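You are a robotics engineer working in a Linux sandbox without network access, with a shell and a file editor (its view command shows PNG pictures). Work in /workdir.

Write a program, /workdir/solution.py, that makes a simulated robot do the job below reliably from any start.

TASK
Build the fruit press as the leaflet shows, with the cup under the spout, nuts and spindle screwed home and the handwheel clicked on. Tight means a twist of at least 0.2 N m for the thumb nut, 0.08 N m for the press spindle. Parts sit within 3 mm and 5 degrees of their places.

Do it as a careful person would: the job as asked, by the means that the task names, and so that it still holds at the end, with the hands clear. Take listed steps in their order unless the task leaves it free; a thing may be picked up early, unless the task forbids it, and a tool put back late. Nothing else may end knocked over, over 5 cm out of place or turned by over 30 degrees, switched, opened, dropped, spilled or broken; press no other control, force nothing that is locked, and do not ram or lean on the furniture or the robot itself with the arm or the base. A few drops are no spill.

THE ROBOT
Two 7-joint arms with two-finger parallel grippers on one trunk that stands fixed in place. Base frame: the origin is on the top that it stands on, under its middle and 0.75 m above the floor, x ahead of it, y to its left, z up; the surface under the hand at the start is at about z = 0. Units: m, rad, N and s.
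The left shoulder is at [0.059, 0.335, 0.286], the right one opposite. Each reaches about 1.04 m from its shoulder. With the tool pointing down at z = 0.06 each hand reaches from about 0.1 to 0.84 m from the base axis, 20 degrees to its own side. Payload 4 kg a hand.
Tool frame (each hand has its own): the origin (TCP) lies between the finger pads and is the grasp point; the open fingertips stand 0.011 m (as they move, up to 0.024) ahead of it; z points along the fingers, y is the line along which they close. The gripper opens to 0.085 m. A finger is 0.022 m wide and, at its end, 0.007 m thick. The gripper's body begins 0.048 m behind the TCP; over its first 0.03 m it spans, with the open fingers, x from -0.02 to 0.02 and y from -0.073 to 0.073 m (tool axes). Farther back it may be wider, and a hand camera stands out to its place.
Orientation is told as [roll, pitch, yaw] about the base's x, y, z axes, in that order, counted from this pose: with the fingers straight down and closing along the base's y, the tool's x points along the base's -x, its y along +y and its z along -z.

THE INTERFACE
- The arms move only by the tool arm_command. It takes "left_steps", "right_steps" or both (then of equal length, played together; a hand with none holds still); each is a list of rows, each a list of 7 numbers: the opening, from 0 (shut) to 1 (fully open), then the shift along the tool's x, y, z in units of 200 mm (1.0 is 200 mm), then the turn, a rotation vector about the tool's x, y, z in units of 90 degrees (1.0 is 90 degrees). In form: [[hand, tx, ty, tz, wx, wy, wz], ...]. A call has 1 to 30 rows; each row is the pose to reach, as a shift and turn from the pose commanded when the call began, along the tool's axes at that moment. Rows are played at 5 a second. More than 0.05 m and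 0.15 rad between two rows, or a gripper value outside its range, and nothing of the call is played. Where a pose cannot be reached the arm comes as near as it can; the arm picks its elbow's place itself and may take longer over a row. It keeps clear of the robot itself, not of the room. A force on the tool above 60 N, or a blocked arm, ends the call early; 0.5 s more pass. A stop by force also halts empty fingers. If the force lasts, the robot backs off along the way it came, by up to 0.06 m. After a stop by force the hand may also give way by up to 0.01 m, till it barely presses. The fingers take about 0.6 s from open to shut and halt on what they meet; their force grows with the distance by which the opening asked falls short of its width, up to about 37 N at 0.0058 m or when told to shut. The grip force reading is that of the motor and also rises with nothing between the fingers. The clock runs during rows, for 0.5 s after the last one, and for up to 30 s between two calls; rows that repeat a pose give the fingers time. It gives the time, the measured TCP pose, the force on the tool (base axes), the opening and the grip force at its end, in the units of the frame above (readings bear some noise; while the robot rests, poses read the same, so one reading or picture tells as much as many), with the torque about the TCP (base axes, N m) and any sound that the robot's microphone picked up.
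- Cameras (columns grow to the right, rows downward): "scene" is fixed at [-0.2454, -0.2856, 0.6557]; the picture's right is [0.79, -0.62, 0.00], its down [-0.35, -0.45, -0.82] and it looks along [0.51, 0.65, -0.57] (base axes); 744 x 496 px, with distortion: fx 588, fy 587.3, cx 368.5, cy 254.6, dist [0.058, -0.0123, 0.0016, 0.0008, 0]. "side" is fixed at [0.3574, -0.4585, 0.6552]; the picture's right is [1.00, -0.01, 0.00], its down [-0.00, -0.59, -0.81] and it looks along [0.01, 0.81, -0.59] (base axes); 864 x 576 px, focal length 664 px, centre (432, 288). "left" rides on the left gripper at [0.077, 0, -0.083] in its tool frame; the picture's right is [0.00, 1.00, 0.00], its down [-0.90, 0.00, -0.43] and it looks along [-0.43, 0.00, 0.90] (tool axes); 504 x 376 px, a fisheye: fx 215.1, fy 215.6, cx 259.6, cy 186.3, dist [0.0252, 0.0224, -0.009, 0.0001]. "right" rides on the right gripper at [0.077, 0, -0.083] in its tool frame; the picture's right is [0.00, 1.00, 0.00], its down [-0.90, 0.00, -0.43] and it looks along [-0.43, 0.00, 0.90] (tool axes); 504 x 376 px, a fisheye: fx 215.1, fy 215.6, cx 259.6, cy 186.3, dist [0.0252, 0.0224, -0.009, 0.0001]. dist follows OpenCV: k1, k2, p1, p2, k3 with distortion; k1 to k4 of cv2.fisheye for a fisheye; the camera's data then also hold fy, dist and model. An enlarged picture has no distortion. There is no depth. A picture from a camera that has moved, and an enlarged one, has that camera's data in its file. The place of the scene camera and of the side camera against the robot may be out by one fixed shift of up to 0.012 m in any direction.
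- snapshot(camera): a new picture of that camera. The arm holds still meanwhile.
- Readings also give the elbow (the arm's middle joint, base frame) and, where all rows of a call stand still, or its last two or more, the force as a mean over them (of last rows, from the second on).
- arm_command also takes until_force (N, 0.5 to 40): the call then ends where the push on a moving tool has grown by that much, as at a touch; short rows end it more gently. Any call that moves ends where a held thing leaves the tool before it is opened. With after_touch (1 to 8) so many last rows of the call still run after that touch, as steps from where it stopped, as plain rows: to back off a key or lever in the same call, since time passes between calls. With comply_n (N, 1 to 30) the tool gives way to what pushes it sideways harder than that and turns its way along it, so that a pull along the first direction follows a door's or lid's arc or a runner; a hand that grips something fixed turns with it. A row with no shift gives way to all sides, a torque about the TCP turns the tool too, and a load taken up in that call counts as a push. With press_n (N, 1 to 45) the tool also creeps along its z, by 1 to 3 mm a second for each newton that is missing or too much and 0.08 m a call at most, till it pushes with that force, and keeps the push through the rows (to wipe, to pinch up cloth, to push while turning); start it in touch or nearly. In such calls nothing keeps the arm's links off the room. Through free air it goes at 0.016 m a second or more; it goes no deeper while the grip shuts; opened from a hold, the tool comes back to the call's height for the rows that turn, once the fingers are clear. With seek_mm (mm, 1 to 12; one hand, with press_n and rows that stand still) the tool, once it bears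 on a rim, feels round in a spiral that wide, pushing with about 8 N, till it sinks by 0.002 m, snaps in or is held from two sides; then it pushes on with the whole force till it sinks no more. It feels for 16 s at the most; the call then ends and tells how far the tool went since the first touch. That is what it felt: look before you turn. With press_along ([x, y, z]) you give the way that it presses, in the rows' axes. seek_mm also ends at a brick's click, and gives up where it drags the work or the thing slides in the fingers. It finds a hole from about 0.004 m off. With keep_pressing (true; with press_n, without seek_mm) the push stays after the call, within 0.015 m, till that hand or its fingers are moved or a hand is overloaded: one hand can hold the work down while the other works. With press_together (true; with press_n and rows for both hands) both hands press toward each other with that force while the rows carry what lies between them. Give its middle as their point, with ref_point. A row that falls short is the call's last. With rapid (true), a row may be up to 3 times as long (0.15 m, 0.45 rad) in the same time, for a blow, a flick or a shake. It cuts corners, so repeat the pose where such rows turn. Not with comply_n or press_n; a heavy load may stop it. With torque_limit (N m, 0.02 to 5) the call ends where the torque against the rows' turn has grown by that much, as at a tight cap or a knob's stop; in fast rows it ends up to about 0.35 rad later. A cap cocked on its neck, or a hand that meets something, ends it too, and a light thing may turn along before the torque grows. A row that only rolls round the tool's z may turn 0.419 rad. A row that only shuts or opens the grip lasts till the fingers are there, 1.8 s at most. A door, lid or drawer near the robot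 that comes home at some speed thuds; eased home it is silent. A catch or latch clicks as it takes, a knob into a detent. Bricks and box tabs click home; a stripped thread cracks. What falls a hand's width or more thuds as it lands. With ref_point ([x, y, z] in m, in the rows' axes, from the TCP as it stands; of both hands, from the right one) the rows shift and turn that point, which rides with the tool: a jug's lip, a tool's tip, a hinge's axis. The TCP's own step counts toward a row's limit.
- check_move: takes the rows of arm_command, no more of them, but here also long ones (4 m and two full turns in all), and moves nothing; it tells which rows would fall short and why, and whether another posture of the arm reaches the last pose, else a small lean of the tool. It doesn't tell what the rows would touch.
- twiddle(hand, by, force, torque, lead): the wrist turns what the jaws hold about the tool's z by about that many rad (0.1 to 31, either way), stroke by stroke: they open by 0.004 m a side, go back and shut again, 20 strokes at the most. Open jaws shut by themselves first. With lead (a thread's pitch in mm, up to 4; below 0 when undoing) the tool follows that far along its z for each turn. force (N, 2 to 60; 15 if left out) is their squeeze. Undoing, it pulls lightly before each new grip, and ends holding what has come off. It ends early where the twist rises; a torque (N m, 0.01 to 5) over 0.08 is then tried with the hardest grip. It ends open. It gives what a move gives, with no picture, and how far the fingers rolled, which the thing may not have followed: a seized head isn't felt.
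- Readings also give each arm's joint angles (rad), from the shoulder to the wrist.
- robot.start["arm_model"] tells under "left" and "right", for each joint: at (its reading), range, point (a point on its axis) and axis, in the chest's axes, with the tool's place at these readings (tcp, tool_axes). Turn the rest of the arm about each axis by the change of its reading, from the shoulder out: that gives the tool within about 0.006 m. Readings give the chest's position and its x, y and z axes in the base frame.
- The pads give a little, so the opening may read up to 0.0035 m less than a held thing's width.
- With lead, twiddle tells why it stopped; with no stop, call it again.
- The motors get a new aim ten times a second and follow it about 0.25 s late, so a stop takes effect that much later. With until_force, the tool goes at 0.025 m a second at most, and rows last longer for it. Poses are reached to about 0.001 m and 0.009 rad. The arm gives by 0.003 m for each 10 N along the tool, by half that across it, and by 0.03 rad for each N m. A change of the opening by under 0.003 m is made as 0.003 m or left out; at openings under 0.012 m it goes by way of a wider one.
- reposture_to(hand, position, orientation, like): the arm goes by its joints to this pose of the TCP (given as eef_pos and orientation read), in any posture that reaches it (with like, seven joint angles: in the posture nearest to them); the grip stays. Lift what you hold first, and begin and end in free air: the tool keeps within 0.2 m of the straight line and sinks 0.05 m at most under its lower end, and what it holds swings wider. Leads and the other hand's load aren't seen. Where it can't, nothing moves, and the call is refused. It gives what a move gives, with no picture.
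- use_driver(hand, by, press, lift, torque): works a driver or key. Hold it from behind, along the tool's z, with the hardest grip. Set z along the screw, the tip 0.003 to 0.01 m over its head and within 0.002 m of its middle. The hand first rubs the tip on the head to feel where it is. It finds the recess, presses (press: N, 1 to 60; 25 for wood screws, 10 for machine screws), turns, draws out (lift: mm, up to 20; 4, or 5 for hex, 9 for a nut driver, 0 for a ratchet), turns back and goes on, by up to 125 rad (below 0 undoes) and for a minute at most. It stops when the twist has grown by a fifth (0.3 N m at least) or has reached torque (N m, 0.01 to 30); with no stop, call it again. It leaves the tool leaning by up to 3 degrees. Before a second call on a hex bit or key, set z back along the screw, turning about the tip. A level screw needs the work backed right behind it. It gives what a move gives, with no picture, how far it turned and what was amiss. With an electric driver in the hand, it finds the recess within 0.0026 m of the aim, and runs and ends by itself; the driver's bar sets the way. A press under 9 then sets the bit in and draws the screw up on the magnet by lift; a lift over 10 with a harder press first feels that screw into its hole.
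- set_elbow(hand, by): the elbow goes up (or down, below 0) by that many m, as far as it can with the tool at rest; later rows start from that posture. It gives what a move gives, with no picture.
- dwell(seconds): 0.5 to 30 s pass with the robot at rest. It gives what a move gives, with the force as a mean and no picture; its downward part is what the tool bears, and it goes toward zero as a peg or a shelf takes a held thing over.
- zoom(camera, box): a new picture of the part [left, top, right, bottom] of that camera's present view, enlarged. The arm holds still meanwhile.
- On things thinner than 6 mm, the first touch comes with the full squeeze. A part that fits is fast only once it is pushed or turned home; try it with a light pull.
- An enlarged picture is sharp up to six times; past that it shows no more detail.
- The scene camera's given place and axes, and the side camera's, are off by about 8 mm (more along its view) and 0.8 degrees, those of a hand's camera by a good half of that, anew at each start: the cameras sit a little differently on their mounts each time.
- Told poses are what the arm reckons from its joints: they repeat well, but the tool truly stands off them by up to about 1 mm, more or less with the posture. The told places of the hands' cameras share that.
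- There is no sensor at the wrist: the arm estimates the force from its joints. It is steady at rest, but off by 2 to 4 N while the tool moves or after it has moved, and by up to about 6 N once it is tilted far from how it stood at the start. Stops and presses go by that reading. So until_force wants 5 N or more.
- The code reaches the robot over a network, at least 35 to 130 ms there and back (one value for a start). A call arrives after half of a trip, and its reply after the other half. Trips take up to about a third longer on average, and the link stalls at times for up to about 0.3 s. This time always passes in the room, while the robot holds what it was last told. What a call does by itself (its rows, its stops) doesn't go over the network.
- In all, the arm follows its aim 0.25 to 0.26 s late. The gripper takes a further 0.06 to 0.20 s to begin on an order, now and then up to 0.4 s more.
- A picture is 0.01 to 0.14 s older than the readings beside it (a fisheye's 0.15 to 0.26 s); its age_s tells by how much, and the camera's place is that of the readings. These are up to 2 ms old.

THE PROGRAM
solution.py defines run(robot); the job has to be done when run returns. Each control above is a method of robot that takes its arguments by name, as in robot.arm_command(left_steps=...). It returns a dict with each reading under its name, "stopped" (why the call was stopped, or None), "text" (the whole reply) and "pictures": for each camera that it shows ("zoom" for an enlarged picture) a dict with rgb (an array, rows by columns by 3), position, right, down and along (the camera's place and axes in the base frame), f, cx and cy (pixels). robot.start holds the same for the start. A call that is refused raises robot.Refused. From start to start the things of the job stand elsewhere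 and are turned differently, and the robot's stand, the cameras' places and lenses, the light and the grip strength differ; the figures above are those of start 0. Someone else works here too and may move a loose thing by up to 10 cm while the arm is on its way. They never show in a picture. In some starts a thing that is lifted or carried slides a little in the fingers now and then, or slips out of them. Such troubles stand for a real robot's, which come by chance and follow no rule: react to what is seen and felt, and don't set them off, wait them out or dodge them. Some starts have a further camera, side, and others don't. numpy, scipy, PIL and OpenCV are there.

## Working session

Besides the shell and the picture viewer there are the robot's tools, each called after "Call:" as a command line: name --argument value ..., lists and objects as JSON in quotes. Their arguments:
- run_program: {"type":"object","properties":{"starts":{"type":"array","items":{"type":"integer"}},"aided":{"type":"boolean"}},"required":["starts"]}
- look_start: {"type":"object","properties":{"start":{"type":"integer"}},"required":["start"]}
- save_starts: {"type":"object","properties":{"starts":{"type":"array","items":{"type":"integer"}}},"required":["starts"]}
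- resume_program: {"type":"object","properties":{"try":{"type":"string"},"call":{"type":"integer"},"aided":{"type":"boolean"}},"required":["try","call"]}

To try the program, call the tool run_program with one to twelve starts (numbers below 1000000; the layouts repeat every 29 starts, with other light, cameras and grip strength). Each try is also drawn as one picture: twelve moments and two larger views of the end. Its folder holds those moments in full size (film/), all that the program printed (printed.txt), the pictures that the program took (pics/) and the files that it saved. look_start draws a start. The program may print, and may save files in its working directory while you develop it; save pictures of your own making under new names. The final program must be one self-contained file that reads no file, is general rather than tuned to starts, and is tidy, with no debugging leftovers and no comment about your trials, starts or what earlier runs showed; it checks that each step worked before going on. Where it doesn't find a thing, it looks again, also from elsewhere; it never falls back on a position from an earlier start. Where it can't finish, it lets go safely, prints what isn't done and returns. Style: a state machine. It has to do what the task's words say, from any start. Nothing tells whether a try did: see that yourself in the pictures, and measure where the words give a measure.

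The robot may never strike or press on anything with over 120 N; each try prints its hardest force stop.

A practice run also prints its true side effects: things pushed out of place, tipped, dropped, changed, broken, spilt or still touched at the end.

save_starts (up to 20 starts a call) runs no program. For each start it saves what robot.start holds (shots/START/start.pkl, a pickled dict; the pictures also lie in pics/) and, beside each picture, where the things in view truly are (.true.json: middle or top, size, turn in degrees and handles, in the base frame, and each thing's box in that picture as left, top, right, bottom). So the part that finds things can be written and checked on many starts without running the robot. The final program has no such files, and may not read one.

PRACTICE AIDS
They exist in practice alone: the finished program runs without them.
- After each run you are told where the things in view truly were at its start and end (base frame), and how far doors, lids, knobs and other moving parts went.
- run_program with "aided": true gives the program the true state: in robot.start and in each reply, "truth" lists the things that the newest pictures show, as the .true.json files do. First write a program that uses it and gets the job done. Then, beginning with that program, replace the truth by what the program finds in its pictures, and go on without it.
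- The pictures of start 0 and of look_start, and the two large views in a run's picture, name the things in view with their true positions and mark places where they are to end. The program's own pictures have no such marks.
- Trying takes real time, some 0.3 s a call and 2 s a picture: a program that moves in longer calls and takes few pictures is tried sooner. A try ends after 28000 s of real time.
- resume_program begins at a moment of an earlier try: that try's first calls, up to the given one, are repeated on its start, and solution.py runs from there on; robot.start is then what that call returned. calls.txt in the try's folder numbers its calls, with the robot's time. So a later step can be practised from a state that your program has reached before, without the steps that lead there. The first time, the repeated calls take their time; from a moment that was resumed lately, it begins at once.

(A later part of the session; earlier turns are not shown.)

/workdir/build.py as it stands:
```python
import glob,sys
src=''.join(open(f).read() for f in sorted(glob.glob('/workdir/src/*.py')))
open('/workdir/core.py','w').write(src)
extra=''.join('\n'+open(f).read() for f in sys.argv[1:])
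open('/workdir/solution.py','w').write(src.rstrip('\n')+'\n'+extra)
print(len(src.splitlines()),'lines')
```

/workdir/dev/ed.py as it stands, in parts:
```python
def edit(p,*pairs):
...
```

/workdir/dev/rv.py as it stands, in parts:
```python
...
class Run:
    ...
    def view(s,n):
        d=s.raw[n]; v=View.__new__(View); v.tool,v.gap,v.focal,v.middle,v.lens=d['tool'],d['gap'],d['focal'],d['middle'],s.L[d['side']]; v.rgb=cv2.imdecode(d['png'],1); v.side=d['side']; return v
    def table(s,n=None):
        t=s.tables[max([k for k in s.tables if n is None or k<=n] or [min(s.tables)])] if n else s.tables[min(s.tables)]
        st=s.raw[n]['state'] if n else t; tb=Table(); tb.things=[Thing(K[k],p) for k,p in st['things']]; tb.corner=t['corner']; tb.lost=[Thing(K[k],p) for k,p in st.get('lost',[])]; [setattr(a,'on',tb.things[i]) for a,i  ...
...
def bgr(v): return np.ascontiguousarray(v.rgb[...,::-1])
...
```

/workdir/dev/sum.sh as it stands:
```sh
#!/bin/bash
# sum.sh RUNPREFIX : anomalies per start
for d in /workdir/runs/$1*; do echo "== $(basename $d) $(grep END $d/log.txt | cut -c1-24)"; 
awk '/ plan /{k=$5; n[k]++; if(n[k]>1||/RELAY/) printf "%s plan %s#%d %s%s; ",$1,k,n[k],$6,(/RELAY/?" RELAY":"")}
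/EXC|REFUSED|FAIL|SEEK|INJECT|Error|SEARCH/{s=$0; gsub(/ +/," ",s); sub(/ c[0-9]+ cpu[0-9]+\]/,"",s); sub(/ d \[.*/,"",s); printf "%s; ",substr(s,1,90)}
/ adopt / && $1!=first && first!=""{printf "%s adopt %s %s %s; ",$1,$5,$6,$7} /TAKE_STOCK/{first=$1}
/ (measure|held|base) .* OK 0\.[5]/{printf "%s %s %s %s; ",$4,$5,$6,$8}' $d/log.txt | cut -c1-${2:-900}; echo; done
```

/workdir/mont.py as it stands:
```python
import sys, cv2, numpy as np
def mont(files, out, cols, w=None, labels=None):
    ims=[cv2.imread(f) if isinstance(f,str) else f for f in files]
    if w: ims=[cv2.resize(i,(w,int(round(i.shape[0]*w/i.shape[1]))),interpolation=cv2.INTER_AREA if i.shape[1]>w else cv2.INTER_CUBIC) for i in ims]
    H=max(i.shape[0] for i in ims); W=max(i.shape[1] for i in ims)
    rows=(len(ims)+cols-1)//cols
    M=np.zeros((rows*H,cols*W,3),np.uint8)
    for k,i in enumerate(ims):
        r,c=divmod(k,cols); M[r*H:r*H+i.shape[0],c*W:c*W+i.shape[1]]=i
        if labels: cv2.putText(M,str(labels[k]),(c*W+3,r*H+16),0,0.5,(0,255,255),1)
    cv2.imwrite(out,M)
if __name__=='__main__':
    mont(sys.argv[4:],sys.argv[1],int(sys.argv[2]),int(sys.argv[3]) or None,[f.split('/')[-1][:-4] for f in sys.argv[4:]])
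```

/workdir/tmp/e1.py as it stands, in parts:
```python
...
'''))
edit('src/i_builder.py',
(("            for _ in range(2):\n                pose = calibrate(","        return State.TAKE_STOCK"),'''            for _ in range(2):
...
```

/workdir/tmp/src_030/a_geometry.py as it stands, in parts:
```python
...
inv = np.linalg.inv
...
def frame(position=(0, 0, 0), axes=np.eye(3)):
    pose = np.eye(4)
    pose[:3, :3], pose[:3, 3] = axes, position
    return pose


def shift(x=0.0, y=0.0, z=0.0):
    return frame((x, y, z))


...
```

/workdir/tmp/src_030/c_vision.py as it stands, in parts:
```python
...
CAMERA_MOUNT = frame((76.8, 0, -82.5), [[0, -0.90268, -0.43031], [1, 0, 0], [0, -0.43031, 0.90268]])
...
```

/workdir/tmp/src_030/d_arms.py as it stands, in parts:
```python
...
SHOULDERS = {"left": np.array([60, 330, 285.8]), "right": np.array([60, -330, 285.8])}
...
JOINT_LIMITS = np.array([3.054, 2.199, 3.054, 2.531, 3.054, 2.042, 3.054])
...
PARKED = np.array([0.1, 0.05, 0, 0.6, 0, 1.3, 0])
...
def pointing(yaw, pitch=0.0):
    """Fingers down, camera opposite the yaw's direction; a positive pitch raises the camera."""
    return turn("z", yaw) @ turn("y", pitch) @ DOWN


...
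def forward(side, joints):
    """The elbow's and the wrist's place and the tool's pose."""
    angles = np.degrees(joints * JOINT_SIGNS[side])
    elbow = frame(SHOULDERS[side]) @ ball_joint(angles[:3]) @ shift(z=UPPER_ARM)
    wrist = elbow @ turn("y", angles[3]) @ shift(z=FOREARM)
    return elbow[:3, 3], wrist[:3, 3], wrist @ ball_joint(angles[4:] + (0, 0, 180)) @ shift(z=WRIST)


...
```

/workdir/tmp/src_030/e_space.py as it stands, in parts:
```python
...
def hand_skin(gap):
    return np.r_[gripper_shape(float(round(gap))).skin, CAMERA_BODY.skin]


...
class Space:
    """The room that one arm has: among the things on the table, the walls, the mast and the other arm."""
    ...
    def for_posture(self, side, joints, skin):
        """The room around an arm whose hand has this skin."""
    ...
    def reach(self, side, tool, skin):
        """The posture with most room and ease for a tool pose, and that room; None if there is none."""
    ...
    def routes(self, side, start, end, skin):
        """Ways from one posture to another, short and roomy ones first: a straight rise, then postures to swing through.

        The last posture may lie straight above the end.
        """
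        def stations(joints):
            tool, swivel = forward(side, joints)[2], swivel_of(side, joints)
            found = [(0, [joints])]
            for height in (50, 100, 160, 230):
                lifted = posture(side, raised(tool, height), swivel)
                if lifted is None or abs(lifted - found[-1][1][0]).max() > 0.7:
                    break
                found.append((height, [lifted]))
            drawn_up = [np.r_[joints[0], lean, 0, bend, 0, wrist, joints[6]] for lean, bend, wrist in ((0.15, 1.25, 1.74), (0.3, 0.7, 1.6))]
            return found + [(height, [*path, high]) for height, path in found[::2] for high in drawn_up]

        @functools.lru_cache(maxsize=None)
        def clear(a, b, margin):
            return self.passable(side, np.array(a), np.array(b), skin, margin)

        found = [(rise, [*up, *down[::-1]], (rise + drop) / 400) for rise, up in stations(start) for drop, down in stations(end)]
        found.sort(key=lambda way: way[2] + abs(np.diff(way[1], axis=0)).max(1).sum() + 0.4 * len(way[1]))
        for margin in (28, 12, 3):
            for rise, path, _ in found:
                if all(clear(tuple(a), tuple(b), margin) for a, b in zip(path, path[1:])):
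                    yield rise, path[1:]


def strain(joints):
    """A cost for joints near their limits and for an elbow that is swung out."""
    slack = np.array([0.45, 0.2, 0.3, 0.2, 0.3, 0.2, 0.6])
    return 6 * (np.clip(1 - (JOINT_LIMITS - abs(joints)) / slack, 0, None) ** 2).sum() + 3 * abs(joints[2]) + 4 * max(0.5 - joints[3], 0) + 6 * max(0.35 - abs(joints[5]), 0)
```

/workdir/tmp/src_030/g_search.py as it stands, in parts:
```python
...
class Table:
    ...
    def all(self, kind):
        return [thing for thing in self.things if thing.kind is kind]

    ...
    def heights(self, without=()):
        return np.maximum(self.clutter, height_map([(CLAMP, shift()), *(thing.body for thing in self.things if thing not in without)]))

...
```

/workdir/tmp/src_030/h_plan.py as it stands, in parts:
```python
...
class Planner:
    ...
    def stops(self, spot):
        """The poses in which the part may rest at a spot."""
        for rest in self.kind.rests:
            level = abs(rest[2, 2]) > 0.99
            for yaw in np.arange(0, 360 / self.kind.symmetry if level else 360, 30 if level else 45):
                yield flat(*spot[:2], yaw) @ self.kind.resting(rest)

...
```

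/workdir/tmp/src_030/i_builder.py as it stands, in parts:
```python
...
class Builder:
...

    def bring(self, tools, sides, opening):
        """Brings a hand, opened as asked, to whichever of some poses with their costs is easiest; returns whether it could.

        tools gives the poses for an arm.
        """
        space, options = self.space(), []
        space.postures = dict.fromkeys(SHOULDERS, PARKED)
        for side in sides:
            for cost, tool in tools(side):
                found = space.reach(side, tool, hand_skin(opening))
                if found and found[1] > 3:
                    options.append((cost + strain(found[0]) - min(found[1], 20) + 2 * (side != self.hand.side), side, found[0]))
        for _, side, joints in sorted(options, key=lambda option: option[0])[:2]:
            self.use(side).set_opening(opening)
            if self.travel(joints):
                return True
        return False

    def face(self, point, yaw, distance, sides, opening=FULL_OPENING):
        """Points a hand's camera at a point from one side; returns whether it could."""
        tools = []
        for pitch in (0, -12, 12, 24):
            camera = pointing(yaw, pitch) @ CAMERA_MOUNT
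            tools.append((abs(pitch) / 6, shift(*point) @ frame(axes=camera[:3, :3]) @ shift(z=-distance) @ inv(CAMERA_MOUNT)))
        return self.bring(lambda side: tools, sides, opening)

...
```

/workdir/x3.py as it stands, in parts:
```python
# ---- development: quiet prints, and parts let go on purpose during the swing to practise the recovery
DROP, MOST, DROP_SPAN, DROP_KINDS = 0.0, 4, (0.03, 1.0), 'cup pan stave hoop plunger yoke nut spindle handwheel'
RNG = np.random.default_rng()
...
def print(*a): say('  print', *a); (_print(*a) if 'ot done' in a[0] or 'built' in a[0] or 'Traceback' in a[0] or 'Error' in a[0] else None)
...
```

View /workdir/runs/030_start13/film.png

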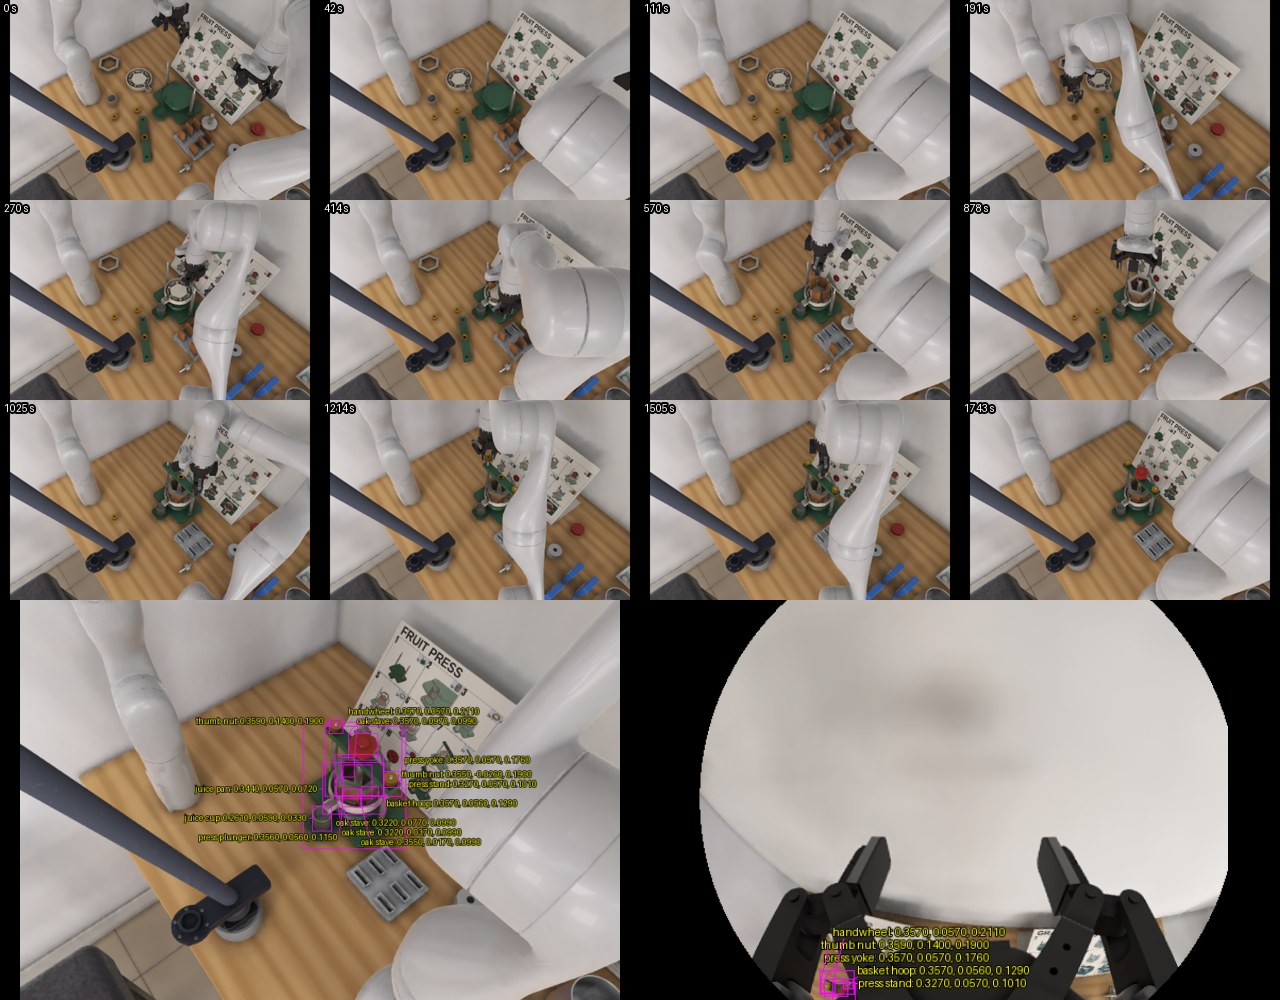

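```bash
cd /workdir; grep -n "reviews\|REVIEW" runs/030_start13/log.txt | head; cat > dev/face.py <<'E'
import sys; sys.path.insert(0,'/workdir/dev')
from rv import *
R=Run('030_start13')
def cands(tb,point,yaw):
    space=Space(tb.heights(),tb.corner,dict.fromkeys(SHOULDERS,PARKED)); o=[]
    for side in SHOULDERS:
        for pitch in (0,-12,12,24):
            camera=pointing(yaw,pitch)@CAMERA_MOUNT
            tool=shift(*point)@frame(axes=camera[:3,:3])@shift(z=-400)@inv(CAMERA_MOUNT)
            f=space.reach(side,tool,hand_skin(85))
            if f and f[1]>3: o.append((abs(pitch)/6+strain(f[0])-min(f[1],20)+2*(side!='left'),side,f[0],f[1]))
    return space,sorted(o,key=lambda x:x[0])
for n,yaw in ((117,47*2+120),(119,47*3+240)):
    tb=R.table(n); j0=R.raw[n]['state']['joints']['left']
    for ch in (0,35,-35):
        space,o=cands(tb,(231.4,442.6,25),yaw+ch)
        if o: break
    c,side,j,room=o[0]; print(n,ch,side,j0,'->',j,'room',room)
    rise,path=next(space.routes(side,j0,j,hand_skin(85))); print(' rise',rise,path)
    for t in np.linspace(0,1,9):
        q=j0+(path[0]-j0)*t; e,w,T=forward(side,q); print('   ',q,'elbow',e,'wrist',w,'tcp',T[:3,3],'room %.0f'%space.for_posture(side,q,hand_skin(85)))
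E
python3 dev/face.py; python3 - <<'E'
import sys; sys.path.insert(0,'/workdir/dev')
from rv import *
R=Run('030_start13'); mont([bgr(R.view(n)) for n in (117,118,119,120,121,122)],'/workdir/tmp/m.png',3,380,[str(n) for n in range(117,123)])
E
```

```text
161:[608 c391 cpu96] REVIEW stave 6 left [327.5  57.1  90. ]
189:[661 c412 cpu106] REVIEW hoop right [231.4 442.6  25. ]
195:[681 c419 cpu108] REVIEW hoop left [231.4 442.6  25. ]
201:[698 c425 cpu110] REVIEW hoop left [231.4 442.6  25. ]
207:[702 c426 cpu111] REVIEW hoop left [231.4 442.6  25. ]
246:[853 c519 cpu123] REVIEW plunger left [327.5  57.1  90. ]
413:[1712 c873 cpu161] REVIEW handwheel right [327.3  57.8  90. ]
117 0 left [-0.05 -0.31  0.04  2.12  0.01  1.33  1.59] -> [-0.55 -0.67  0.    2.29  0.02  1.11 -0.05] room 25.679041777211978
 rise 0 [array([-0.55,  0.15,  0.  ,  1.25,  0.  ,  1.74, -0.05]), array([-0.55, -0.67,  0.  ,  2.29,  0.02,  1.11, -0.05])]
    [-0.05 -0.31  0.04  2.12  0.01  1.33  1.59] elbow [-66.99 323.39 686.93] wrist [237.5  349.2  612.99] tcp [237.69 348.46 303.49] room 29
    [-0.11 -0.25  0.03  2.01  0.01  1.38  1.38] elbow [-43.38 318.19 693.53] wrist [262.39 362.41 635.29] tcp [262.59 362.36 325.79] room 29
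    [-0.18 -0.19  0.03  1.9   0.01  1.43  1.18] elbow [-19.37 315.92 698.81] wrist [285.82 378.45 656.41] tcp [285.97 378.91 346.91] room 29
    [-0.24 -0.14  0.02  1.79  0.01  1.49  0.97] elbow [  4.7  316.62 702.74] wrist [307.45 397.17 676.28] tcp [307.54 397.98 366.78] room 29
    [-0.3  -0.08  0.02  1.68  0.    1.54  0.77] elbow [ 28.47 320.27 705.3 ] wrist [326.98 418.39 694.86] tcp [327.01 419.39 385.36] room 22
    [-0.36 -0.02  0.01  1.57  0.    1.59  0.56] elbow [ 51.59 326.82 706.5 ] wrist [344.11 441.91 712.1 ] tcp [344.11 442.93 402.6 ] room -13
    [-0.42  0.04  0.01  1.47  0.    1.64  0.36] elbow [ 73.72 336.17 706.33] wrist [358.56 467.48 727.94] tcp [358.61 468.38 418.45] room -122
    [-0.48  0.09  0.    1.36  0.    1.69  0.15] elbow [ 94.53 348.18 704.79] wrist [370.09 494.83 742.36] tcp [370.26 495.46 432.86] room -300
    [-0.55  0.15  0.    1.25  0.    1.74 -0.05] elbow [113.73 362.67 701.87] wrist [378.46 523.64 755.31] tcp [378.88 523.89 445.81] room -464
119 0 left [ 0.2  -0.37 -0.03  2.19  0.42  1.37 -1.73] -> [-1.29 -0.52 -0.23  2.2  -0.11  1.45 -2.4 ] room 15.408150397501743
 rise 0 [array([-1.29,  0.15,  0.  ,  1.25,  0.  ,  1.74, -2.4 ]), array([-1.26, -0.51, -0.18,  1.88, -0.09,  1.76, -2.43])]
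    [ 0.2  -0.37 -0.03  2.19  0.42  1.37 -1.73] elbow [-89.28 359.49 678.12] wrist [208.48 293.87 601.47] tcp [228.22 418.05 318.66] room 29
    [ 0.01 -0.3  -0.02  2.07  0.36  1.42 -1.81] elbow [-66.36 331.17 687.18] wrist [242.   322.04 626.52] tcp [237.07 433.35 337.77] room 16
    [-0.18 -0.24 -0.02  1.95  0.31  1.46 -1.9 ] elbow [-38.47 312.43 694.54] wrist [268.88 361.49 650.05] tcp [245.59 455.02 355.94] room -10
    [-0.36 -0.17 -0.02  1.84  0.26  1.51 -1.98] elbow [ -8.51 304.03 700.17] wrist [286.   410.4  671.96] tcp [251.49 483.46 373.2 ] room -110
    [-0.55 -0.11 -0.01  1.72  0.21  1.56 -2.06] elbow [ 20.57 305.93 704.06] wrist [290.81 466.17 692.2 ] tcp [252.3  518.31 389.57] room -354
    [-0.73 -0.04 -0.01  1.6   0.16  1.6  -2.15] elbow [ 45.94 317.32 706.17] wrist [281.43 525.59 710.71] tcp [245.66 558.45 405.04] room -562
    [-0.92  0.02 -0.01  1.48  0.1   1.65 -2.23] elbow [ 65.1  336.69 706.52] wrist [256.85 584.97 727.42] tcp [229.48 602.   419.61] room -763
    [-1.11  0.09 -0.    1.37  0.05  1.69 -2.32] elbow [ 76.03 361.93 705.08] wrist [217.02 640.47 742.3 ] tcp [202.2  646.43 433.22] room -811
    [-1.29  0.15  0.    1.25  0.    1.74 -2.4 ] elbow [ 77.35 390.44 701.87] wrist [162.85 688.24 755.31] tcp [162.99 688.71 445.81] room -851
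```

View /workdir/tmp/m.png

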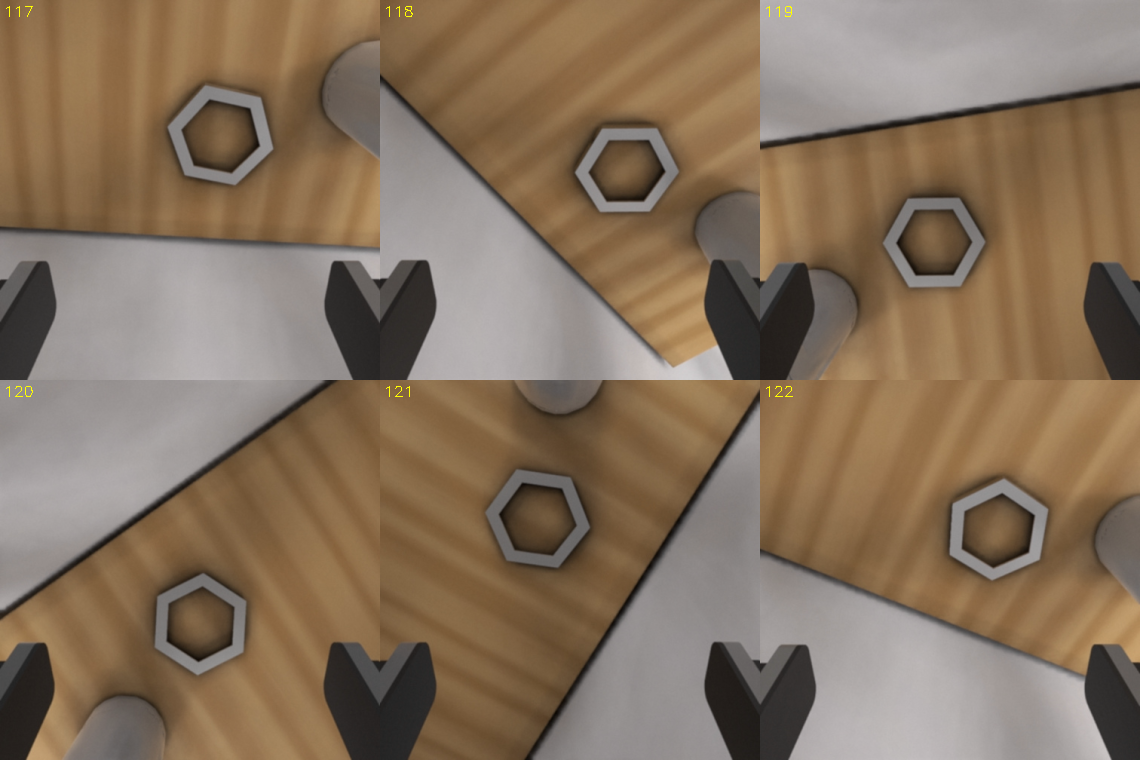

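```bash
cd /workdir; cat > tmp/e2.py <<'E'
import sys; sys.path.insert(0,'/workdir/dev')
from ed import edit
edit('src/e_space.py',
("""                found.append((height, [lifted]))
""","""                found.append((height, [lifted]))
            found = [(height, path) for height, path in found if not height or room(tuple(path[0])) > 3]
"""),
("""        def stations(joints):
""","""        @functools.lru_cache(maxsize=None)
        def room(joints):
            return self.for_posture(side, np.array(joints), skin)

        def stations(joints):
"""),
("""            return found + [(height, [*path, high]) for height, path in found[::2] for high in drawn_up]""",
 """            return found + [(height, [*path, high]) for height, path in found for high in drawn_up]"""),
("""                if all(clear(tuple(a), tuple(b), margin) for a, b in zip(path, path[1:])):
""","""                stops = [*map(tuple, path)]
                if all(room(stop) > margin for stop in stops[1:-1]) and all(clear(a, b, margin) for a, b in zip(stops, stops[1:])):
"""),
("""    return 6 * (np.clip(1 - (JOINT_LIMITS - abs(joints)) / slack, 0, None) ** 2).sum() + 3 * abs(joints[2]) + 4 * max(0.5 - joints[3], 0) + 6 * max(0.35 - abs(joints[5]), 0)


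""","""    near_limits = (np.clip(1 - (JOINT_LIMITS - abs(joints)) / slack, 0, None) ** 2).sum()
    return 6 * near_limits + 3 * abs(joints[2]) + 4 * max(0.5 - joints[3], 0) + 6 * max(0.35 - abs(joints[5]), 0)
"""),
('''"""A cost for joints near their limits and for an elbow that is swung out."""''','''"""A cost for joints near their limits, an elbow that is swung out, and a stretched elbow or wrist."""'''))
edit('src/i_builder.py',
("def bring(self, tools, sides, opening):","def bring(self, tools, sides, opening, room=3):"),
("if found and found[1] > 3:\n                    options","if found and found[1] > room:\n                    options"),
("return self.bring(lambda side: tools, sides, opening)","return self.bring(lambda side: tools, sides, opening, room=18)"))
E
python3 tmp/e2.py && python3 build.py x2.py x3.py && python3 dev/face.py | cut -c1-200 | grep -v elbow; bash dev/lg.sh 030_start16 SEEK 12 6;  bash dev/lg.sh 030_start5 SEEK 9 5
```

```text
2000 lines
117 0 left [-0.05 -0.31  0.04  2.12  0.01  1.33  1.59] -> [-0.55 -0.67  0.    2.29  0.02  1.11 -0.05] room 25.679041777211978
 rise 0 [array([-0.55, -0.67,  0.  ,  2.29,  0.02,  1.11, -0.05])]
119 0 left [ 0.2  -0.37 -0.03  2.19  0.42  1.37 -1.73] -> [-1.29 -0.52 -0.23  2.2  -0.11  1.45 -2.4 ] room 15.408150397501743
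 rise 0 [array([-1.27, -0.52, -0.2 ,  2.04, -0.1 ,  1.61, -2.42])]
[603 c370] APPROACH stave 6 left 
[609 c374] v111 measure stave OK 1.00 d [ 1.2 -0.8 0 0 0 0.3] -> [ 247.6 -213.3 12.1 0.1 0 85.4]
[609 c374] GRIP stave 6 left 
[616 c380] v112 measure stave OK 1.00 d [-0.3 -0.3 0 0 0 -0.2] -> [ 247.9 -213.6 12. 0.1 0 85.2]
[626 c386] CARRY stave 6 left 
[626 c387] v113 held stave OK 1.00 d [0 -0.2 -0.2 -0.2 0 0 ] -> [ 247.5 -213.6 46.8 0.1 0 85.5]
[632 c389] SEAT stave 6 left 
[632 c390] v114 base pan OK 0.99 d [ 0.2 0.1 0 0 0 0.1] -> [ 425.6 25.5 60. 0 0. -179.2]
[632 c391] v115 held stave OK 0.94 d [ 0 0.2 -0.7 0 -1.6 -0.1] -> [391.3 45.2 115.4 0.2 -1.7 60.7]
[640 c397] v116 base pan OK 1.00 d [ 0.2 0 0 0 0 0 ] -> [ 425.4 25.5 60. 0 0. -179.2]
[640 c398] v117 held stave OK 0.93 d [ 0.1 0 -0.6 0 -1.7 0 ] -> [390.7 45.2 86.3 0.3 -0.1 60.8]
[644 c400] row 9 (left hand): TOUCH None
[661 c401] SEEK
[661 c401] CHECK stave 6 left 
[665 c404] v118 measure stave OK 0.99 d [-1.3 -0.3 0 -0.5 1.1 -0.6] -> [391.2 43.6 64. -0.8 1.1 59.3]
[665 c404] CHOOSE stave 6 left 
[665 c404] print stave 6: in place
[665 c404] CHOOSE stave 6 left 
[665 c404] REVIEW stave 6 left [396.9 24. 90. ]
[1146 c639] v173 held nut OK 0.96 d [-1.3 0 -1.4 0 -0.1 0 ] -> [ 432.6 155.7 238.7 -0.2 -0.4 -131.2]
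[1154 c645] v174 base yoke OK 1.00 d [-0.3 -0.6 0 0 0 0 ] -> [436.8 72.8 166. 0 0. -86.6]
[1154 c646] v175 held nut OK 0.96 (0.70 0.98 of 6) d [-1.6 0 -3.5 0 0.6 0 ] -> [ 432.4 155.7 208. -0.2 0.9 -131.1]
[1154 c647] v176 held nut OK 0.96 d [ 0.1 0 -0.3 0 0.6 0 ] -> [ 432.4 155.7 207.7 -0.1 1.5 -131.1]
[1163 c653] row 6 (right hand): TOUCH None
[1164 c655] v177 held nut OK 0.96 d [ 0.1 0 -0.3 0 0.6 0 ] -> [ 432.2 155.1 214.7 -0.1 -0.1 -131.6]
[1170 c661] v178 base yoke OK 0.99 d [ 0.1 0 0 0 0 0 ] -> [436.8 72.7 166. 0 0. -86.5]
[1170 c662] v179 held nut OK 0.96 d [ 0.1 0 -0.3 0 0.6 0 ] -> [ 431.6 155.5 210.9 -0.1 0 -131.6]
[1179 c668] row 6 (right hand): TOUCH None
[1183 c669] SEEK
[1183 c669] row 4 (right hand): it sank and bears again, or is held from two sides; the commanded pose is now t heard None
[1183 c669] CHECK thumb nut 2 right 
[1186 c672] v180 measure nut OK 0.91 d [ 0.9 -0.1 0 0 0.2 0 ] -> [ 433.4 156.8 190.4 -0.2 0.8 -131.6]
[1186 c672] CHOOSE thumb nut 2 right 
[1186 c672] SCREW thumb nut 2 right 
```

```bash
cd /workdir; sed -i 's/^DROP, MOST, DROP_SPAN, DROP_KINDS = 0.0/DROP, MOST, DROP_SPAN, DROP_KINDS = 0.25/' x3.py; python3 build.py x2.py x3.py; head -3 x3.py
```

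```text
2000 lines

# ---- development: quiet prints, and parts let go on purpose during the swing to practise the recovery
DROP, MOST, DROP_SPAN, DROP_KINDS = 0.25, 4, (0.03, 1.0), 'cup pan stave hoop plunger yoke nut spindle handwheel'
```

Call:
run_program --starts '[0,2,3,9,13,19]' --aided true

```text
start 0: the program ran to its end; ended at 2539 s after 1043 calls; force stops 0; side effects: none; picture: runs/031_start0/film.png
truly, at the start (base frame, m): press stand middle [0.359, 0.338, 0.101], turned -92.0 degrees; juice cup middle [0.421, 0.64, 0.02], turned 78.0 degrees; juice pan middle [0.422, 0.52, 0.012], turned -90.0 degrees; oak stave middle [0.247, 0.113, 0.047], turned -78.0 degrees; oak stave middle [0.263, 0.043, 0.047], turned -78.0 degrees; oak stave middle [0.286, 0.122, 0.047], turned -78.0 degrees; oak stave middle [0.302, 0.051, 0.047], turned -78.0 degrees; oak stave middle [0.325, 0.13, 0.047], turned -78.0 degrees; oak stave middle [0.341, 0.06, 0.047], turned -78.0 degrees; basket hoop middle [0.143, 0.601, 0.008], turned 161.0 degrees; press plunger middle [0.441, 0.156, 0.039], turned -93.0 degrees; press yoke middle [0.134, 0.153, 0.01], turned 108.0 degrees; thumb nut middle [0.448, 0.71, 0.008], turned -26.0 degrees; thumb nut middle [0.205, 0.414, 0.008], turned -140.0 degrees; press spindle middle [0.514, 0.014, 0.014], turned -62.0 degrees; handwheel middle [0.598, 0.013, 0.009], turned -113.0 degrees
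truly, at the end (base frame, m): press stand middle [0.359, 0.338, 0.101], turned -92.0 degrees; juice cup middle [0.293, 0.342, 0.033], turned 144.0 degrees; juice pan middle [0.376, 0.339, 0.072], turned -90.0 degrees; oak stave middle [0.424, 0.319, 0.099], turned 60.0 degrees; oak stave middle [0.355, 0.359, 0.099], turned 61.0 degrees; oak stave middle [0.389, 0.379, 0.099], turned 1.0 degrees; oak stave middle [0.355, 0.319, 0.099], turned -60.0 degrees; oak stave middle [0.39, 0.299, 0.099], turned 180.0 degrees; oak stave middle [0.424, 0.36, 0.099], turned -59.0 degrees; basket hoop middle [0.389, 0.34, 0.129], turned -149.0 degrees; press plunger middle [0.39, 0.34, 0.115], turned -64.0 degrees; press yoke middle [0.39, 0.336, 0.176], turned -93.0 degrees; thumb nut middle [0.392, 0.42, 0.19], turned -153.0 degrees; thumb nut middle [0.386, 0.254, 0.19], turned 168.0 degrees; press spindle middle [0.514, 0.014, 0.014], turned -62.0 degrees; handwheel middle [0.598, 0.013, 0.009], turned -113.0 degrees
Not done: spindle, handwheel

start 2: the program ran to its end; ended at 5535 s after 2683 calls; force stops 0; side effects: none; picture: runs/031_start2/film.png
truly, at the start (base frame, m): press stand middle [0.378, 0.026, 0.101], turned -86.0 degrees; juice cup middle [0.177, 0.328, 0.02], turned 174.0 degrees; juice pan middle [0.402, 0.354, 0.012], turned -51.0 degrees; oak stave middle [0.249, -0.131, 0.047], turned -96.0 degrees; oak stave middle [0.242, -0.203, 0.047], turned -96.0 degrees; oak stave middle [0.289, -0.135, 0.047], turned -96.0 degrees; oak stave middle [0.282, -0.207, 0.047], turned -96.0 degrees; oak stave middle [0.328, -0.139, 0.047], turned -96.0 degrees; oak stave middle [0.321, -0.211, 0.047], turned -96.0 degrees;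 basket hoop middle [0.194, 0.216, 0.008], turned -22.0 degrees; press plunger middle [0.449, -0.152, 0.039], turned -106.0 degrees; press yoke middle [0.23, 0.02, 0.01], turned -90.0 degrees; thumb nut middle [0.163, 0.084, 0.008], turned 57.0 degrees; thumb nut middle [0.15, 0.031, 0.008], turned -93.0 degrees; press spindle middle [0.131, -0.175, 0.014], turned 99.0 degrees; handwheel middle [0.61, -0.295, 0.009], turned 97.0 degrees
truly, at the end (base frame, m): press stand middle [0.378, 0.026, 0.101], turned -86.0 degrees; juice cup middle [0.312, 0.023, 0.033], turned -177.0 degrees; juice pan middle [0.312, 0.21, 0.017], turned -96.0 degrees; oak stave middle [0.284, 0.252, 0.004], turned -143.0 degrees; oak stave middle [0.176, 0.346, 0.035], turned -30.0 degrees; oak stave middle [0.344, 0.239, 0.004], turned 27.0 degrees; oak stave middle [0.178, 0.26, 0.004], turned 180.0 degrees; oak stave middle [0.334, 0.14, 0.004], turned -64.0 degrees; oak stave middle [0.529, 0.319, 0.035], turned 0.0 degrees; basket hoop middle [0.408, 0.342, 0.008], turned -30.0 degrees; press plunger middle [0.294, 0.105, 0.022], turned -99.0 degrees; press yoke middle [0.228, 0.02, 0.01], turned -88.0 degrees; thumb nut middle [0.163, 0.084, 0.008], turned 57.0 degrees; thumb nut middle [0.15, 0.031, 0.008], turned -93.0 degrees; press spindle middle [0.131, -0.175, 0.014], turned 99.0 degrees; handwheel middle [0.61, -0.295, 0.009], turned 97.0 degrees
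Not done: pan, stave 1, stave 2, stave 3, stave 4, stave 5, stave 6, hoop, plunger, yoke, thumb nut 1, thumb nut 2, spindle, handwheel

start 3: the program ran to its end; ended at 2347 s after 1114 calls; force stops 0; side effects: none; picture: runs/031_start3/film.png
truly, at the start (base frame, m): press stand middle [0.326, -0.008, 0.101], turned -90.0 degrees; juice cup middle [0.248, 0.326, 0.02], turned -77.0 degrees; juice pan middle [0.365, 0.179, 0.012], turned -95.0 degrees; oak stave middle [0.198, -0.253, 0.047], turned -80.0 degrees; oak stave middle [0.21, -0.324, 0.047], turned -80.0 degrees; oak stave middle [0.237, -0.246, 0.047], turned -80.0 degrees; oak stave middle [0.25, -0.317, 0.047], turned -80.0 degrees; oak stave middle [0.276, -0.239, 0.047], turned -80.0 degrees; oak stave middle [0.289, -0.31, 0.047], turned -80.0 degrees; basket hoop middle [0.038, 0.121, 0.008], turned -95.0 degrees; press plunger middle [0.083, -0.183, 0.039], turned 32.0 degrees; press yoke middle [0.185, -0.048, 0.01], turned -89.0 degrees; thumb nut middle [0.112, -0.002, 0.008], turned 72.0 degrees; thumb nut middle [0.1, -0.066, 0.008], turned 36.0 degrees; press spindle middle [0.379, -0.359, 0.014], turned -6.0 degrees; handwheel middle [0.451, -0.254, 0.009], turned -5.0 degrees
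truly, at the end (base frame, m): press stand middle [0.326, -0.008, 0.101], turned -90.0 degrees; juice cup middle [0.261, -0.008, 0.033], turned -152.0 degrees; juice pan middle [0.345, -0.009, 0.072], turned -89.0 degrees; oak stave middle [0.392, -0.028, 0.099], turned -119.0 degrees; oak stave middle [0.323, 0.011, 0.099], turned -119.0 degrees; oak stave middle [0.357, 0.031, 0.099], turned 180.0 degrees; oak stave middle [0.323, -0.029, 0.099], turned -59.0 degrees; oak stave middle [0.358, -0.049, 0.099], turned -179.0 degrees; oak stave middle [0.392, 0.011, 0.099], turned -59.0 degrees; basket hoop middle [0.357, -0.008, 0.129], turned -149.0 degrees; press plunger middle [0.358, -0.009, 0.115], turned 11.0 degrees; press yoke middle [0.357, -0.007, 0.176], turned -90.0 degrees; thumb nut middle [0.357, 0.075, 0.19], turned 169.0 degrees; thumb nut middle [0.356, -0.091, 0.19], turned 18.0 degrees; press spindle middle [0.357, -0.007, 0.187], turned 13.0 degrees; handwheel middle [0.357, -0.007, 0.211], turned 32.0 degrees
The fruit press is built.

start 9: the program ran to its end; ended at 2370 s after 1154 calls; force stops 0; side effects: none; picture: runs/031_start9/film.png
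truly, at the start (base frame, m): press stand middle [0.353, -0.045, 0.101], turned -80.0 degrees; juice cup middle [0.352, 0.388, 0.02], turned -101.0 degrees; juice pan middle [0.326, 0.186, 0.012], turned -89.0 degrees; oak stave middle [0.154, -0.23, 0.047], turned -78.0 degrees; oak stave middle [0.168, -0.3, 0.047], turned -78.0 degrees; oak stave middle [0.193, -0.221, 0.047], turned -78.0 degrees; oak stave middle [0.207, -0.292, 0.047], turned -78.0 degrees; oak stave middle [0.232, -0.213, 0.047], turned -78.0 degrees; oak stave middle [0.247, -0.284, 0.047], turned -78.0 degrees; basket hoop middle [0.083, 0.176, 0.008], turned -127.0 degrees; press plunger middle [0.38, -0.21, 0.039], turned -90.0 degrees; press yoke middle [0.178, -0.019, 0.01], turned -84.0 degrees; thumb nut middle [0.166, 0.285, 0.008], turned -127.0 degrees; thumb nut middle [0.104, 0.061, 0.008], turned -172.0 degrees; press spindle middle [0.414, -0.325, 0.014], turned -107.0 degrees; handwheel middle [0.593, -0.298, 0.009], turned 134.0 degrees
truly, at the end (base frame, m): press stand middle [0.353, -0.045, 0.101], turned -79.0 degrees; juice cup middle [0.288, -0.058, 0.033], turned -45.0 degrees; juice pan middle [0.37, -0.042, 0.072], turned -79.0 degrees; oak stave middle [0.413, -0.015, 0.099], turned -49.0 degrees; oak stave middle [0.345, -0.028, 0.099], turned 71.0 degrees; oak stave middle [0.374, 0.002, 0.099], turned -169.0 degrees; oak stave middle [0.382, -0.038, 0.086], turned -169.0 degrees; oak stave middle [0.394, -0.078, 0.085], turned -162.0 degrees; oak stave middle [0.42, -0.053, 0.099], turned -109.0 degrees; basket hoop middle [0.232, 0.185, 0.008], turned 30.0 degrees; press plunger middle [0.367, 0.17, 0.039], turned -63.0 degrees; press yoke middle [0.22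, -0.028, 0.01], turned -83.0 degrees; thumb nut middle [0.166, 0.285, 0.008], turned -127.0 degrees; thumb nut middle [0.104, 0.061, 0.008], turned -172.0 degrees; press spindle middle [0.414, -0.325, 0.014], turned -107.0 degrees; handwheel middle [0.593, -0.298, 0.009], turned 134.0 degrees
Not done: stave 1, stave 5, hoop, plunger, yoke, thumb nut 1, thumb nut 2, spindle, handwheel

start 13: the program ran to its end; ended at 1476 s after 806 calls; force stops 0; side effects: none; picture: runs/031_start13/film.png
truly, at the start (base frame, m): press stand middle [0.327, 0.057, 0.101], turned -91.0 degrees; juice cup middle [0.122, 0.236, 0.02], turned 154.0 degrees; juice pan middle [0.292, 0.254, 0.012], turned 0.0 degrees; oak stave middle [0.242, -0.094, 0.047], turned -91.0 degrees; oak stave middle [0.241, -0.166, 0.047], turned -91.0 degrees; oak stave middle [0.282, -0.094, 0.047], turned -91.0 degrees; oak stave middle [0.281, -0.166, 0.047], turned -91.0 degrees; oak stave middle [0.322, -0.095, 0.047], turned -91.0 degrees; oak stave middle [0.321, -0.167, 0.047], turned -91.0 degrees; basket hoop middle [0.233, 0.443, 0.008], turned 82.0 degrees; press plunger middle [0.391, -0.113, 0.039], turned -178.0 degrees; press yoke middle [0.13, 0.003, 0.01], turned 59.0 degrees; thumb nut middle [0.183, 0.131, 0.008], turned -154.0 degrees; thumb nut middle [0.086, 0.163, 0.008], turned -60.0 degrees; press spindle middle [0.176, -0.195, 0.014], turned 175.0 degrees; handwheel middle [0.531, -0.258, 0.009], turned 175.0 degrees
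truly, at the end (base frame, m): press stand middle [0.327, 0.057, 0.101], turned -91.0 degrees; juice cup middle [0.261, 0.059, 0.033], turned 168.0 degrees; juice pan middle [0.344, 0.057, 0.072], turned -92.0 degrees; oak stave middle [0.389, 0.035, 0.099], turned -122.0 degrees; oak stave middle [0.213, -0.059, 0.01], turned -41.0 degrees; oak stave middle [0.357, 0.096, 0.099], turned -2.0 degrees; oak stave middle [0.32, 0.038, 0.099], turned -62.0 degrees; oak stave middle [0.355, 0.017, 0.099], turned 178.0 degrees; oak stave middle [0.392, 0.074, 0.099], turned -62.0 degrees; basket hoop middle [0.233, 0.443, 0.008], turned 82.0 degrees; press plunger middle [0.391, -0.113, 0.039], turned -178.0 degrees; press yoke middle [0.13, 0.003, 0.01], turned 59.0 degrees; thumb nut middle [0.183, 0.131, 0.008], turned -154.0 degrees; thumb nut middle [0.086, 0.163, 0.008], turned -60.0 degrees; press spindle middle [0.176, -0.195, 0.014], turned 175.0 degrees; handwheel middle [0.531, -0.258, 0.009], turned 175.0 degrees
Not done: stave 2, stave 6, hoop, plunger, yoke, thumb nut 1, thumb nut 2, spindle, handwheel

start 19: the program ran to its end; ended at 938 s after 263 calls; force stops 0; side effects: none; picture: runs/031_start19/film.png
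truly, at the start (base frame, m): press stand middle [0.337, 0.261, 0.101], turned -106.0 degrees; juice cup middle [0.234, 0.578, 0.02], turned -49.0 degrees; juice pan middle [0.372, 0.47, 0.012], turned -90.0 degrees; oak stave middle [0.229, 0.09, 0.047], turned -91.0 degrees; oak stave middle [0.228, 0.018, 0.047], turned -91.0 degrees; oak stave middle [0.269, 0.089, 0.047], turned -91.0 degrees; oak stave middle [0.268, 0.017, 0.047], turned -91.0 degrees; oak stave middle [0.309, 0.088, 0.047], turned -91.0 degrees; oak stave middle [0.308, 0.016, 0.047], turned -91.0 degrees; basket hoop middle [0.111, 0.548, 0.008], turned 71.0 degrees; press plunger middle [0.46, -0.108, 0.039], turned -86.0 degrees; press yoke middle [0.161, 0.292, 0.01], turned 91.0 degrees; thumb nut middle [0.044, 0.23, 0.008], turned 33.0 degrees; thumb nut middle [0.072, 0.16, 0.008], turned -175.0 degrees; press spindle middle [0.273, -0.073, 0.014], turned -177.0 degrees; handwheel middle [0.432, 0.059, 0.009], turned -78.0 degrees
truly, at the end (base frame, m): press stand middle [0.337, 0.261, 0.101], turned -106.0 degrees; juice cup middle [0.273, 0.28, 0.033], turned -124.0 degrees; juice pan middle [0.394, 0.528, 0.012], turned 87.0 degrees; oak stave middle [0.229, 0.09, 0.047], turned -91.0 degrees; oak stave middle [0.228, 0.018, 0.047], turned -91.0 degrees; oak stave middle [0.269, 0.089, 0.047], turned -91.0 degrees; oak stave middle [0.268, 0.017, 0.047], turned -91.0 degrees; oak stave middle [0.309, 0.088, 0.047], turned -91.0 degrees; oak stave middle [0.308, 0.016, 0.047], turned -91.0 degrees; basket hoop middle [0.111, 0.548, 0.008], turned 71.0 degrees; press plunger middle [0.46, -0.108, 0.039], turned -86.0 degrees; press yoke middle [0.161, 0.292, 0.01], turned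 91.0 degrees; thumb nut middle [0.044, 0.23, 0.008], turned 33.0 degrees; thumb nut middle [0.072, 0.16, 0.008], turned -175.0 degrees; press spindle middle [0.273, -0.073, 0.014], turned -177.0 degrees; handwheel middle [0.432, 0.059, 0.009], turned -78.0 degrees
Not done: pan, stave 1, stave 2, stave 3, stave 4, stave 5, stave 6, hoop, plunger, yoke, thumb nut 1, thumb nut 2, spindle, handwheel
```

```bash
cd /workdir; rm -rf runs/031*/pics; cat > dev/ev.sh <<'E'
#!/bin/bash
# ev.sh RUN [from-pattern] [lines]: the main events after a pattern
awk -v p="${2:-INJECT}" '$0~p{on=1} on' /workdir/runs/*$1/log.txt | grep -E "INJECT|EXC|adopt|plan |FAIL|REFUSED|SEEK|SEARCH|REVIEW|views|stop .*limit|blocked|Error" | grep -v "print" | sed -E 's/ c[0-9]+ cpu/ /; s/ +/ /g; s/-0\. /0 /g; s/ 0\. / 0 /g; s/\.[0-9]( |\])/\1/g; s/ d \[[^]]*\]//; s/\. / /g' | cut -c1-${4:-150} | head -${3:-30}
E
for s in 19 13; do echo "== $s"; bash dev/ev.sh 031_start$s INJECT 32; done; echo == 0; bash dev/sum.sh 031_start0 1200
```

```text
== 19
[256 81] INJECT pan 0.42 [392 373 263 0 0 173]
[260 81] EXC Slipped injected
[260 81] REVIEW pan left [381 375 25 ]
[287 83] views [65, 66, 67]
[287 145] adopt True pan 0.86 [405 527 22 179 -0 98] next ['0.61', '0.51']
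[287 153] EXC Setback no hand can take the pan to its place
[287 153] REVIEW pan left [403 539 25 ]
[341 154] views [68, 69, 70]
[341 164] EXC Setback no hand can take the pan to its place
[341 164] REVIEW pan left [403 539 25 ]
[374 165] views [71, 72, 73]
[374 180] EXC Setback no hand can take the pan to its place
[391 180] REVIEW pan left [403 539 25 ]
[422 182] views [74, 75, 76]
[422 198] EXC Setback no hand can take the pan to its place
[422 198] REVIEW pan left [403 539 25 ]
[467 199] views [77, 78, 79]
[467 219] EXC Setback no hand can take the pan to its place
[467 219] REVIEW pan left [403 539 25 ]
[516 221] views [80, 81, 82]
[516 240] EXC Setback no hand can take the pan to its place
[516 240] REVIEW pan left [403 539 25 ]
[564 242] views [83, 84, 85]
[564 260] EXC Setback no hand can take the pan to its place
[564 260] REVIEW pan left [403 539 25 ]
[613 262] views [86, 87, 88]
[613 279] EXC Setback no hand can take the pan to its place
[613 279] REVIEW pan left [403 539 25 ]
[654 281] views [89, 90, 91]
[654 295] EXC Setback no hand can take the pan to its place
[654 295] REVIEW pan left [403 539 25 ]
[693 297] views [92, 93, 94]
== 13
[581 92] INJECT stave 0.32 [289 -89 159 -0 -0 79]
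[584 92] EXC Slipped injected
[586 92] REVIEW stave 6 left [289 -89 25 ]
[607 94] views [107, 108, 109]
[607 192] adopt True stave 0.77 [189 -85 8 88 21 137] next ['0.77', '0.68']
[607 222] plan stave_6 stave right cost 17 w 8 lean 36 36 RELAY [357 97 64 0 0 178] [ 357 262 0 0 0 -150 ]
[685 225] plan stave_2 stave right cost 17 w 8 lean 36 36 [ 357 262 0 0 0 -149] [357 97 64 0 0 178]
[728 262] plan stave_6 stave right cost 21 w 8 lean 36 36 RELAY [357 96 64 0 0 -1] [ 357 261 0 0 0 -150 ]
[814 266] plan stave_2 stave right cost 21 w 8 lean 36 36 [ 359 262 0 0 0 -149] [357 96 64 0 0 -1]
[878 306] plan stave_6 stave right cost 21 w 8 lean 36 36 RELAY [357 97 64 0 0 178] [ 357 262 0 0 0 -150.]
[953 309] plan stave_2 stave right cost 21 w 8 lean 36 36 [ 357 262 0 0 0 -149] [357 97 64 0 0 178]
[1000 343] plan stave_6 stave right cost 21 w 8 lean 36 36 RELAY [357 96 64 0 0 178] [ 357 261 0 0 0 -150 ]
[1065 347] plan stave_2 stave right cost 21 w 8 lean 36 36 [ 358 261 0 0 0 -150] [357 96 64 0 0 178]
[1096 376] plan stave_6 stave right cost 21 w 8 lean 36 36 RELAY [357 96 64 0 0 178] [ 357 261 0 0 0 -150 ]
[1154 379] plan stave_2 stave right cost 21 w 8 lean 36 36 [ 358 261 0 0 0 -150] [357 96 64 0 0 178]
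[1193 409] plan stave_6 stave right cost 21 w 8 lean 36 36 RELAY [357 95 64 0 0 -1] [ 357 260 0 0 0 -150 ]
[1282 413] plan stave_2 stave right cost 21 w 8 lean 36 36 [ 358 261 0 0 0 -150] [357 95 64 0 0 -1]
[1343 444] plan stave_6 stave right cost 21 w 8 lean 36 36 RELAY [356 95 64 0 0 178] [ 356 260 0 0 0 -150 ]
[1418 447] plan stave_2 stave right cost 21 w 8 lean 36 36 [ 357 261 0 0 0 -150 ] [356 95 64 0 0 178]
== 0
== 031_start0 [2539 c1043 cpu644] END 
[198 INJECT cup 0.16 [ 424. 580.4 171.4 0.3 -0.3 -142.4]; [202 EXC Slipped injected; [230 adopt True cup 0.91; [230 plan cup#2 cup; [576 INJECT stave 0.07 [360.3 78.2 61.4 -0.1 -0.5 103.5]; [579 EXC Slipped injected; [606 v110 many spindle FAIL 0.45; [606 v110 many cup FAIL 0.54 (0.55 0.54 of 1); [606 adopt True stave 0.88; [606 plan stave_4#2 stave RELAY; [676 plan stave_4#3 stave RELAY; [714 REFUSED reposture_to it found no way there; nothing moved [1.01, 0.8, -0.02, 1.39, -0; [731 plan stave_4#4 stave; [774 INJECT stave 0.38 [ 367.5 491.7 172.8 0.4 0.5 -147.9]; [778 EXC Slipped injected; [798 adopt True stave 0.92; [798 plan stave_4#5 stave; [980 SEEK; [1013 SEEK; [1545 INJECT nut 0.53 [ 454.9 546.7 163.2 0. -0.1 -152.2]; [1548 EXC Slipped injected; [1577 adopt True nut 0.95; [1577 plan thumb_nut_2#2 nut; [1826 EXC Setback no hand can take the spindle to its place; [1871 EXC Setback no hand can take the spindle to its place; [1914 v248 many rack FAIL 0.52 (0.52 0.57 of 6); [1914 EXC Setback no hand can take the spindle to its place; [1958 EXC Setback no hand can take the spindle to its place; [2003 EXC Setback no hand can take the spindle to its place; [2054 EXC Setback no hand 
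```

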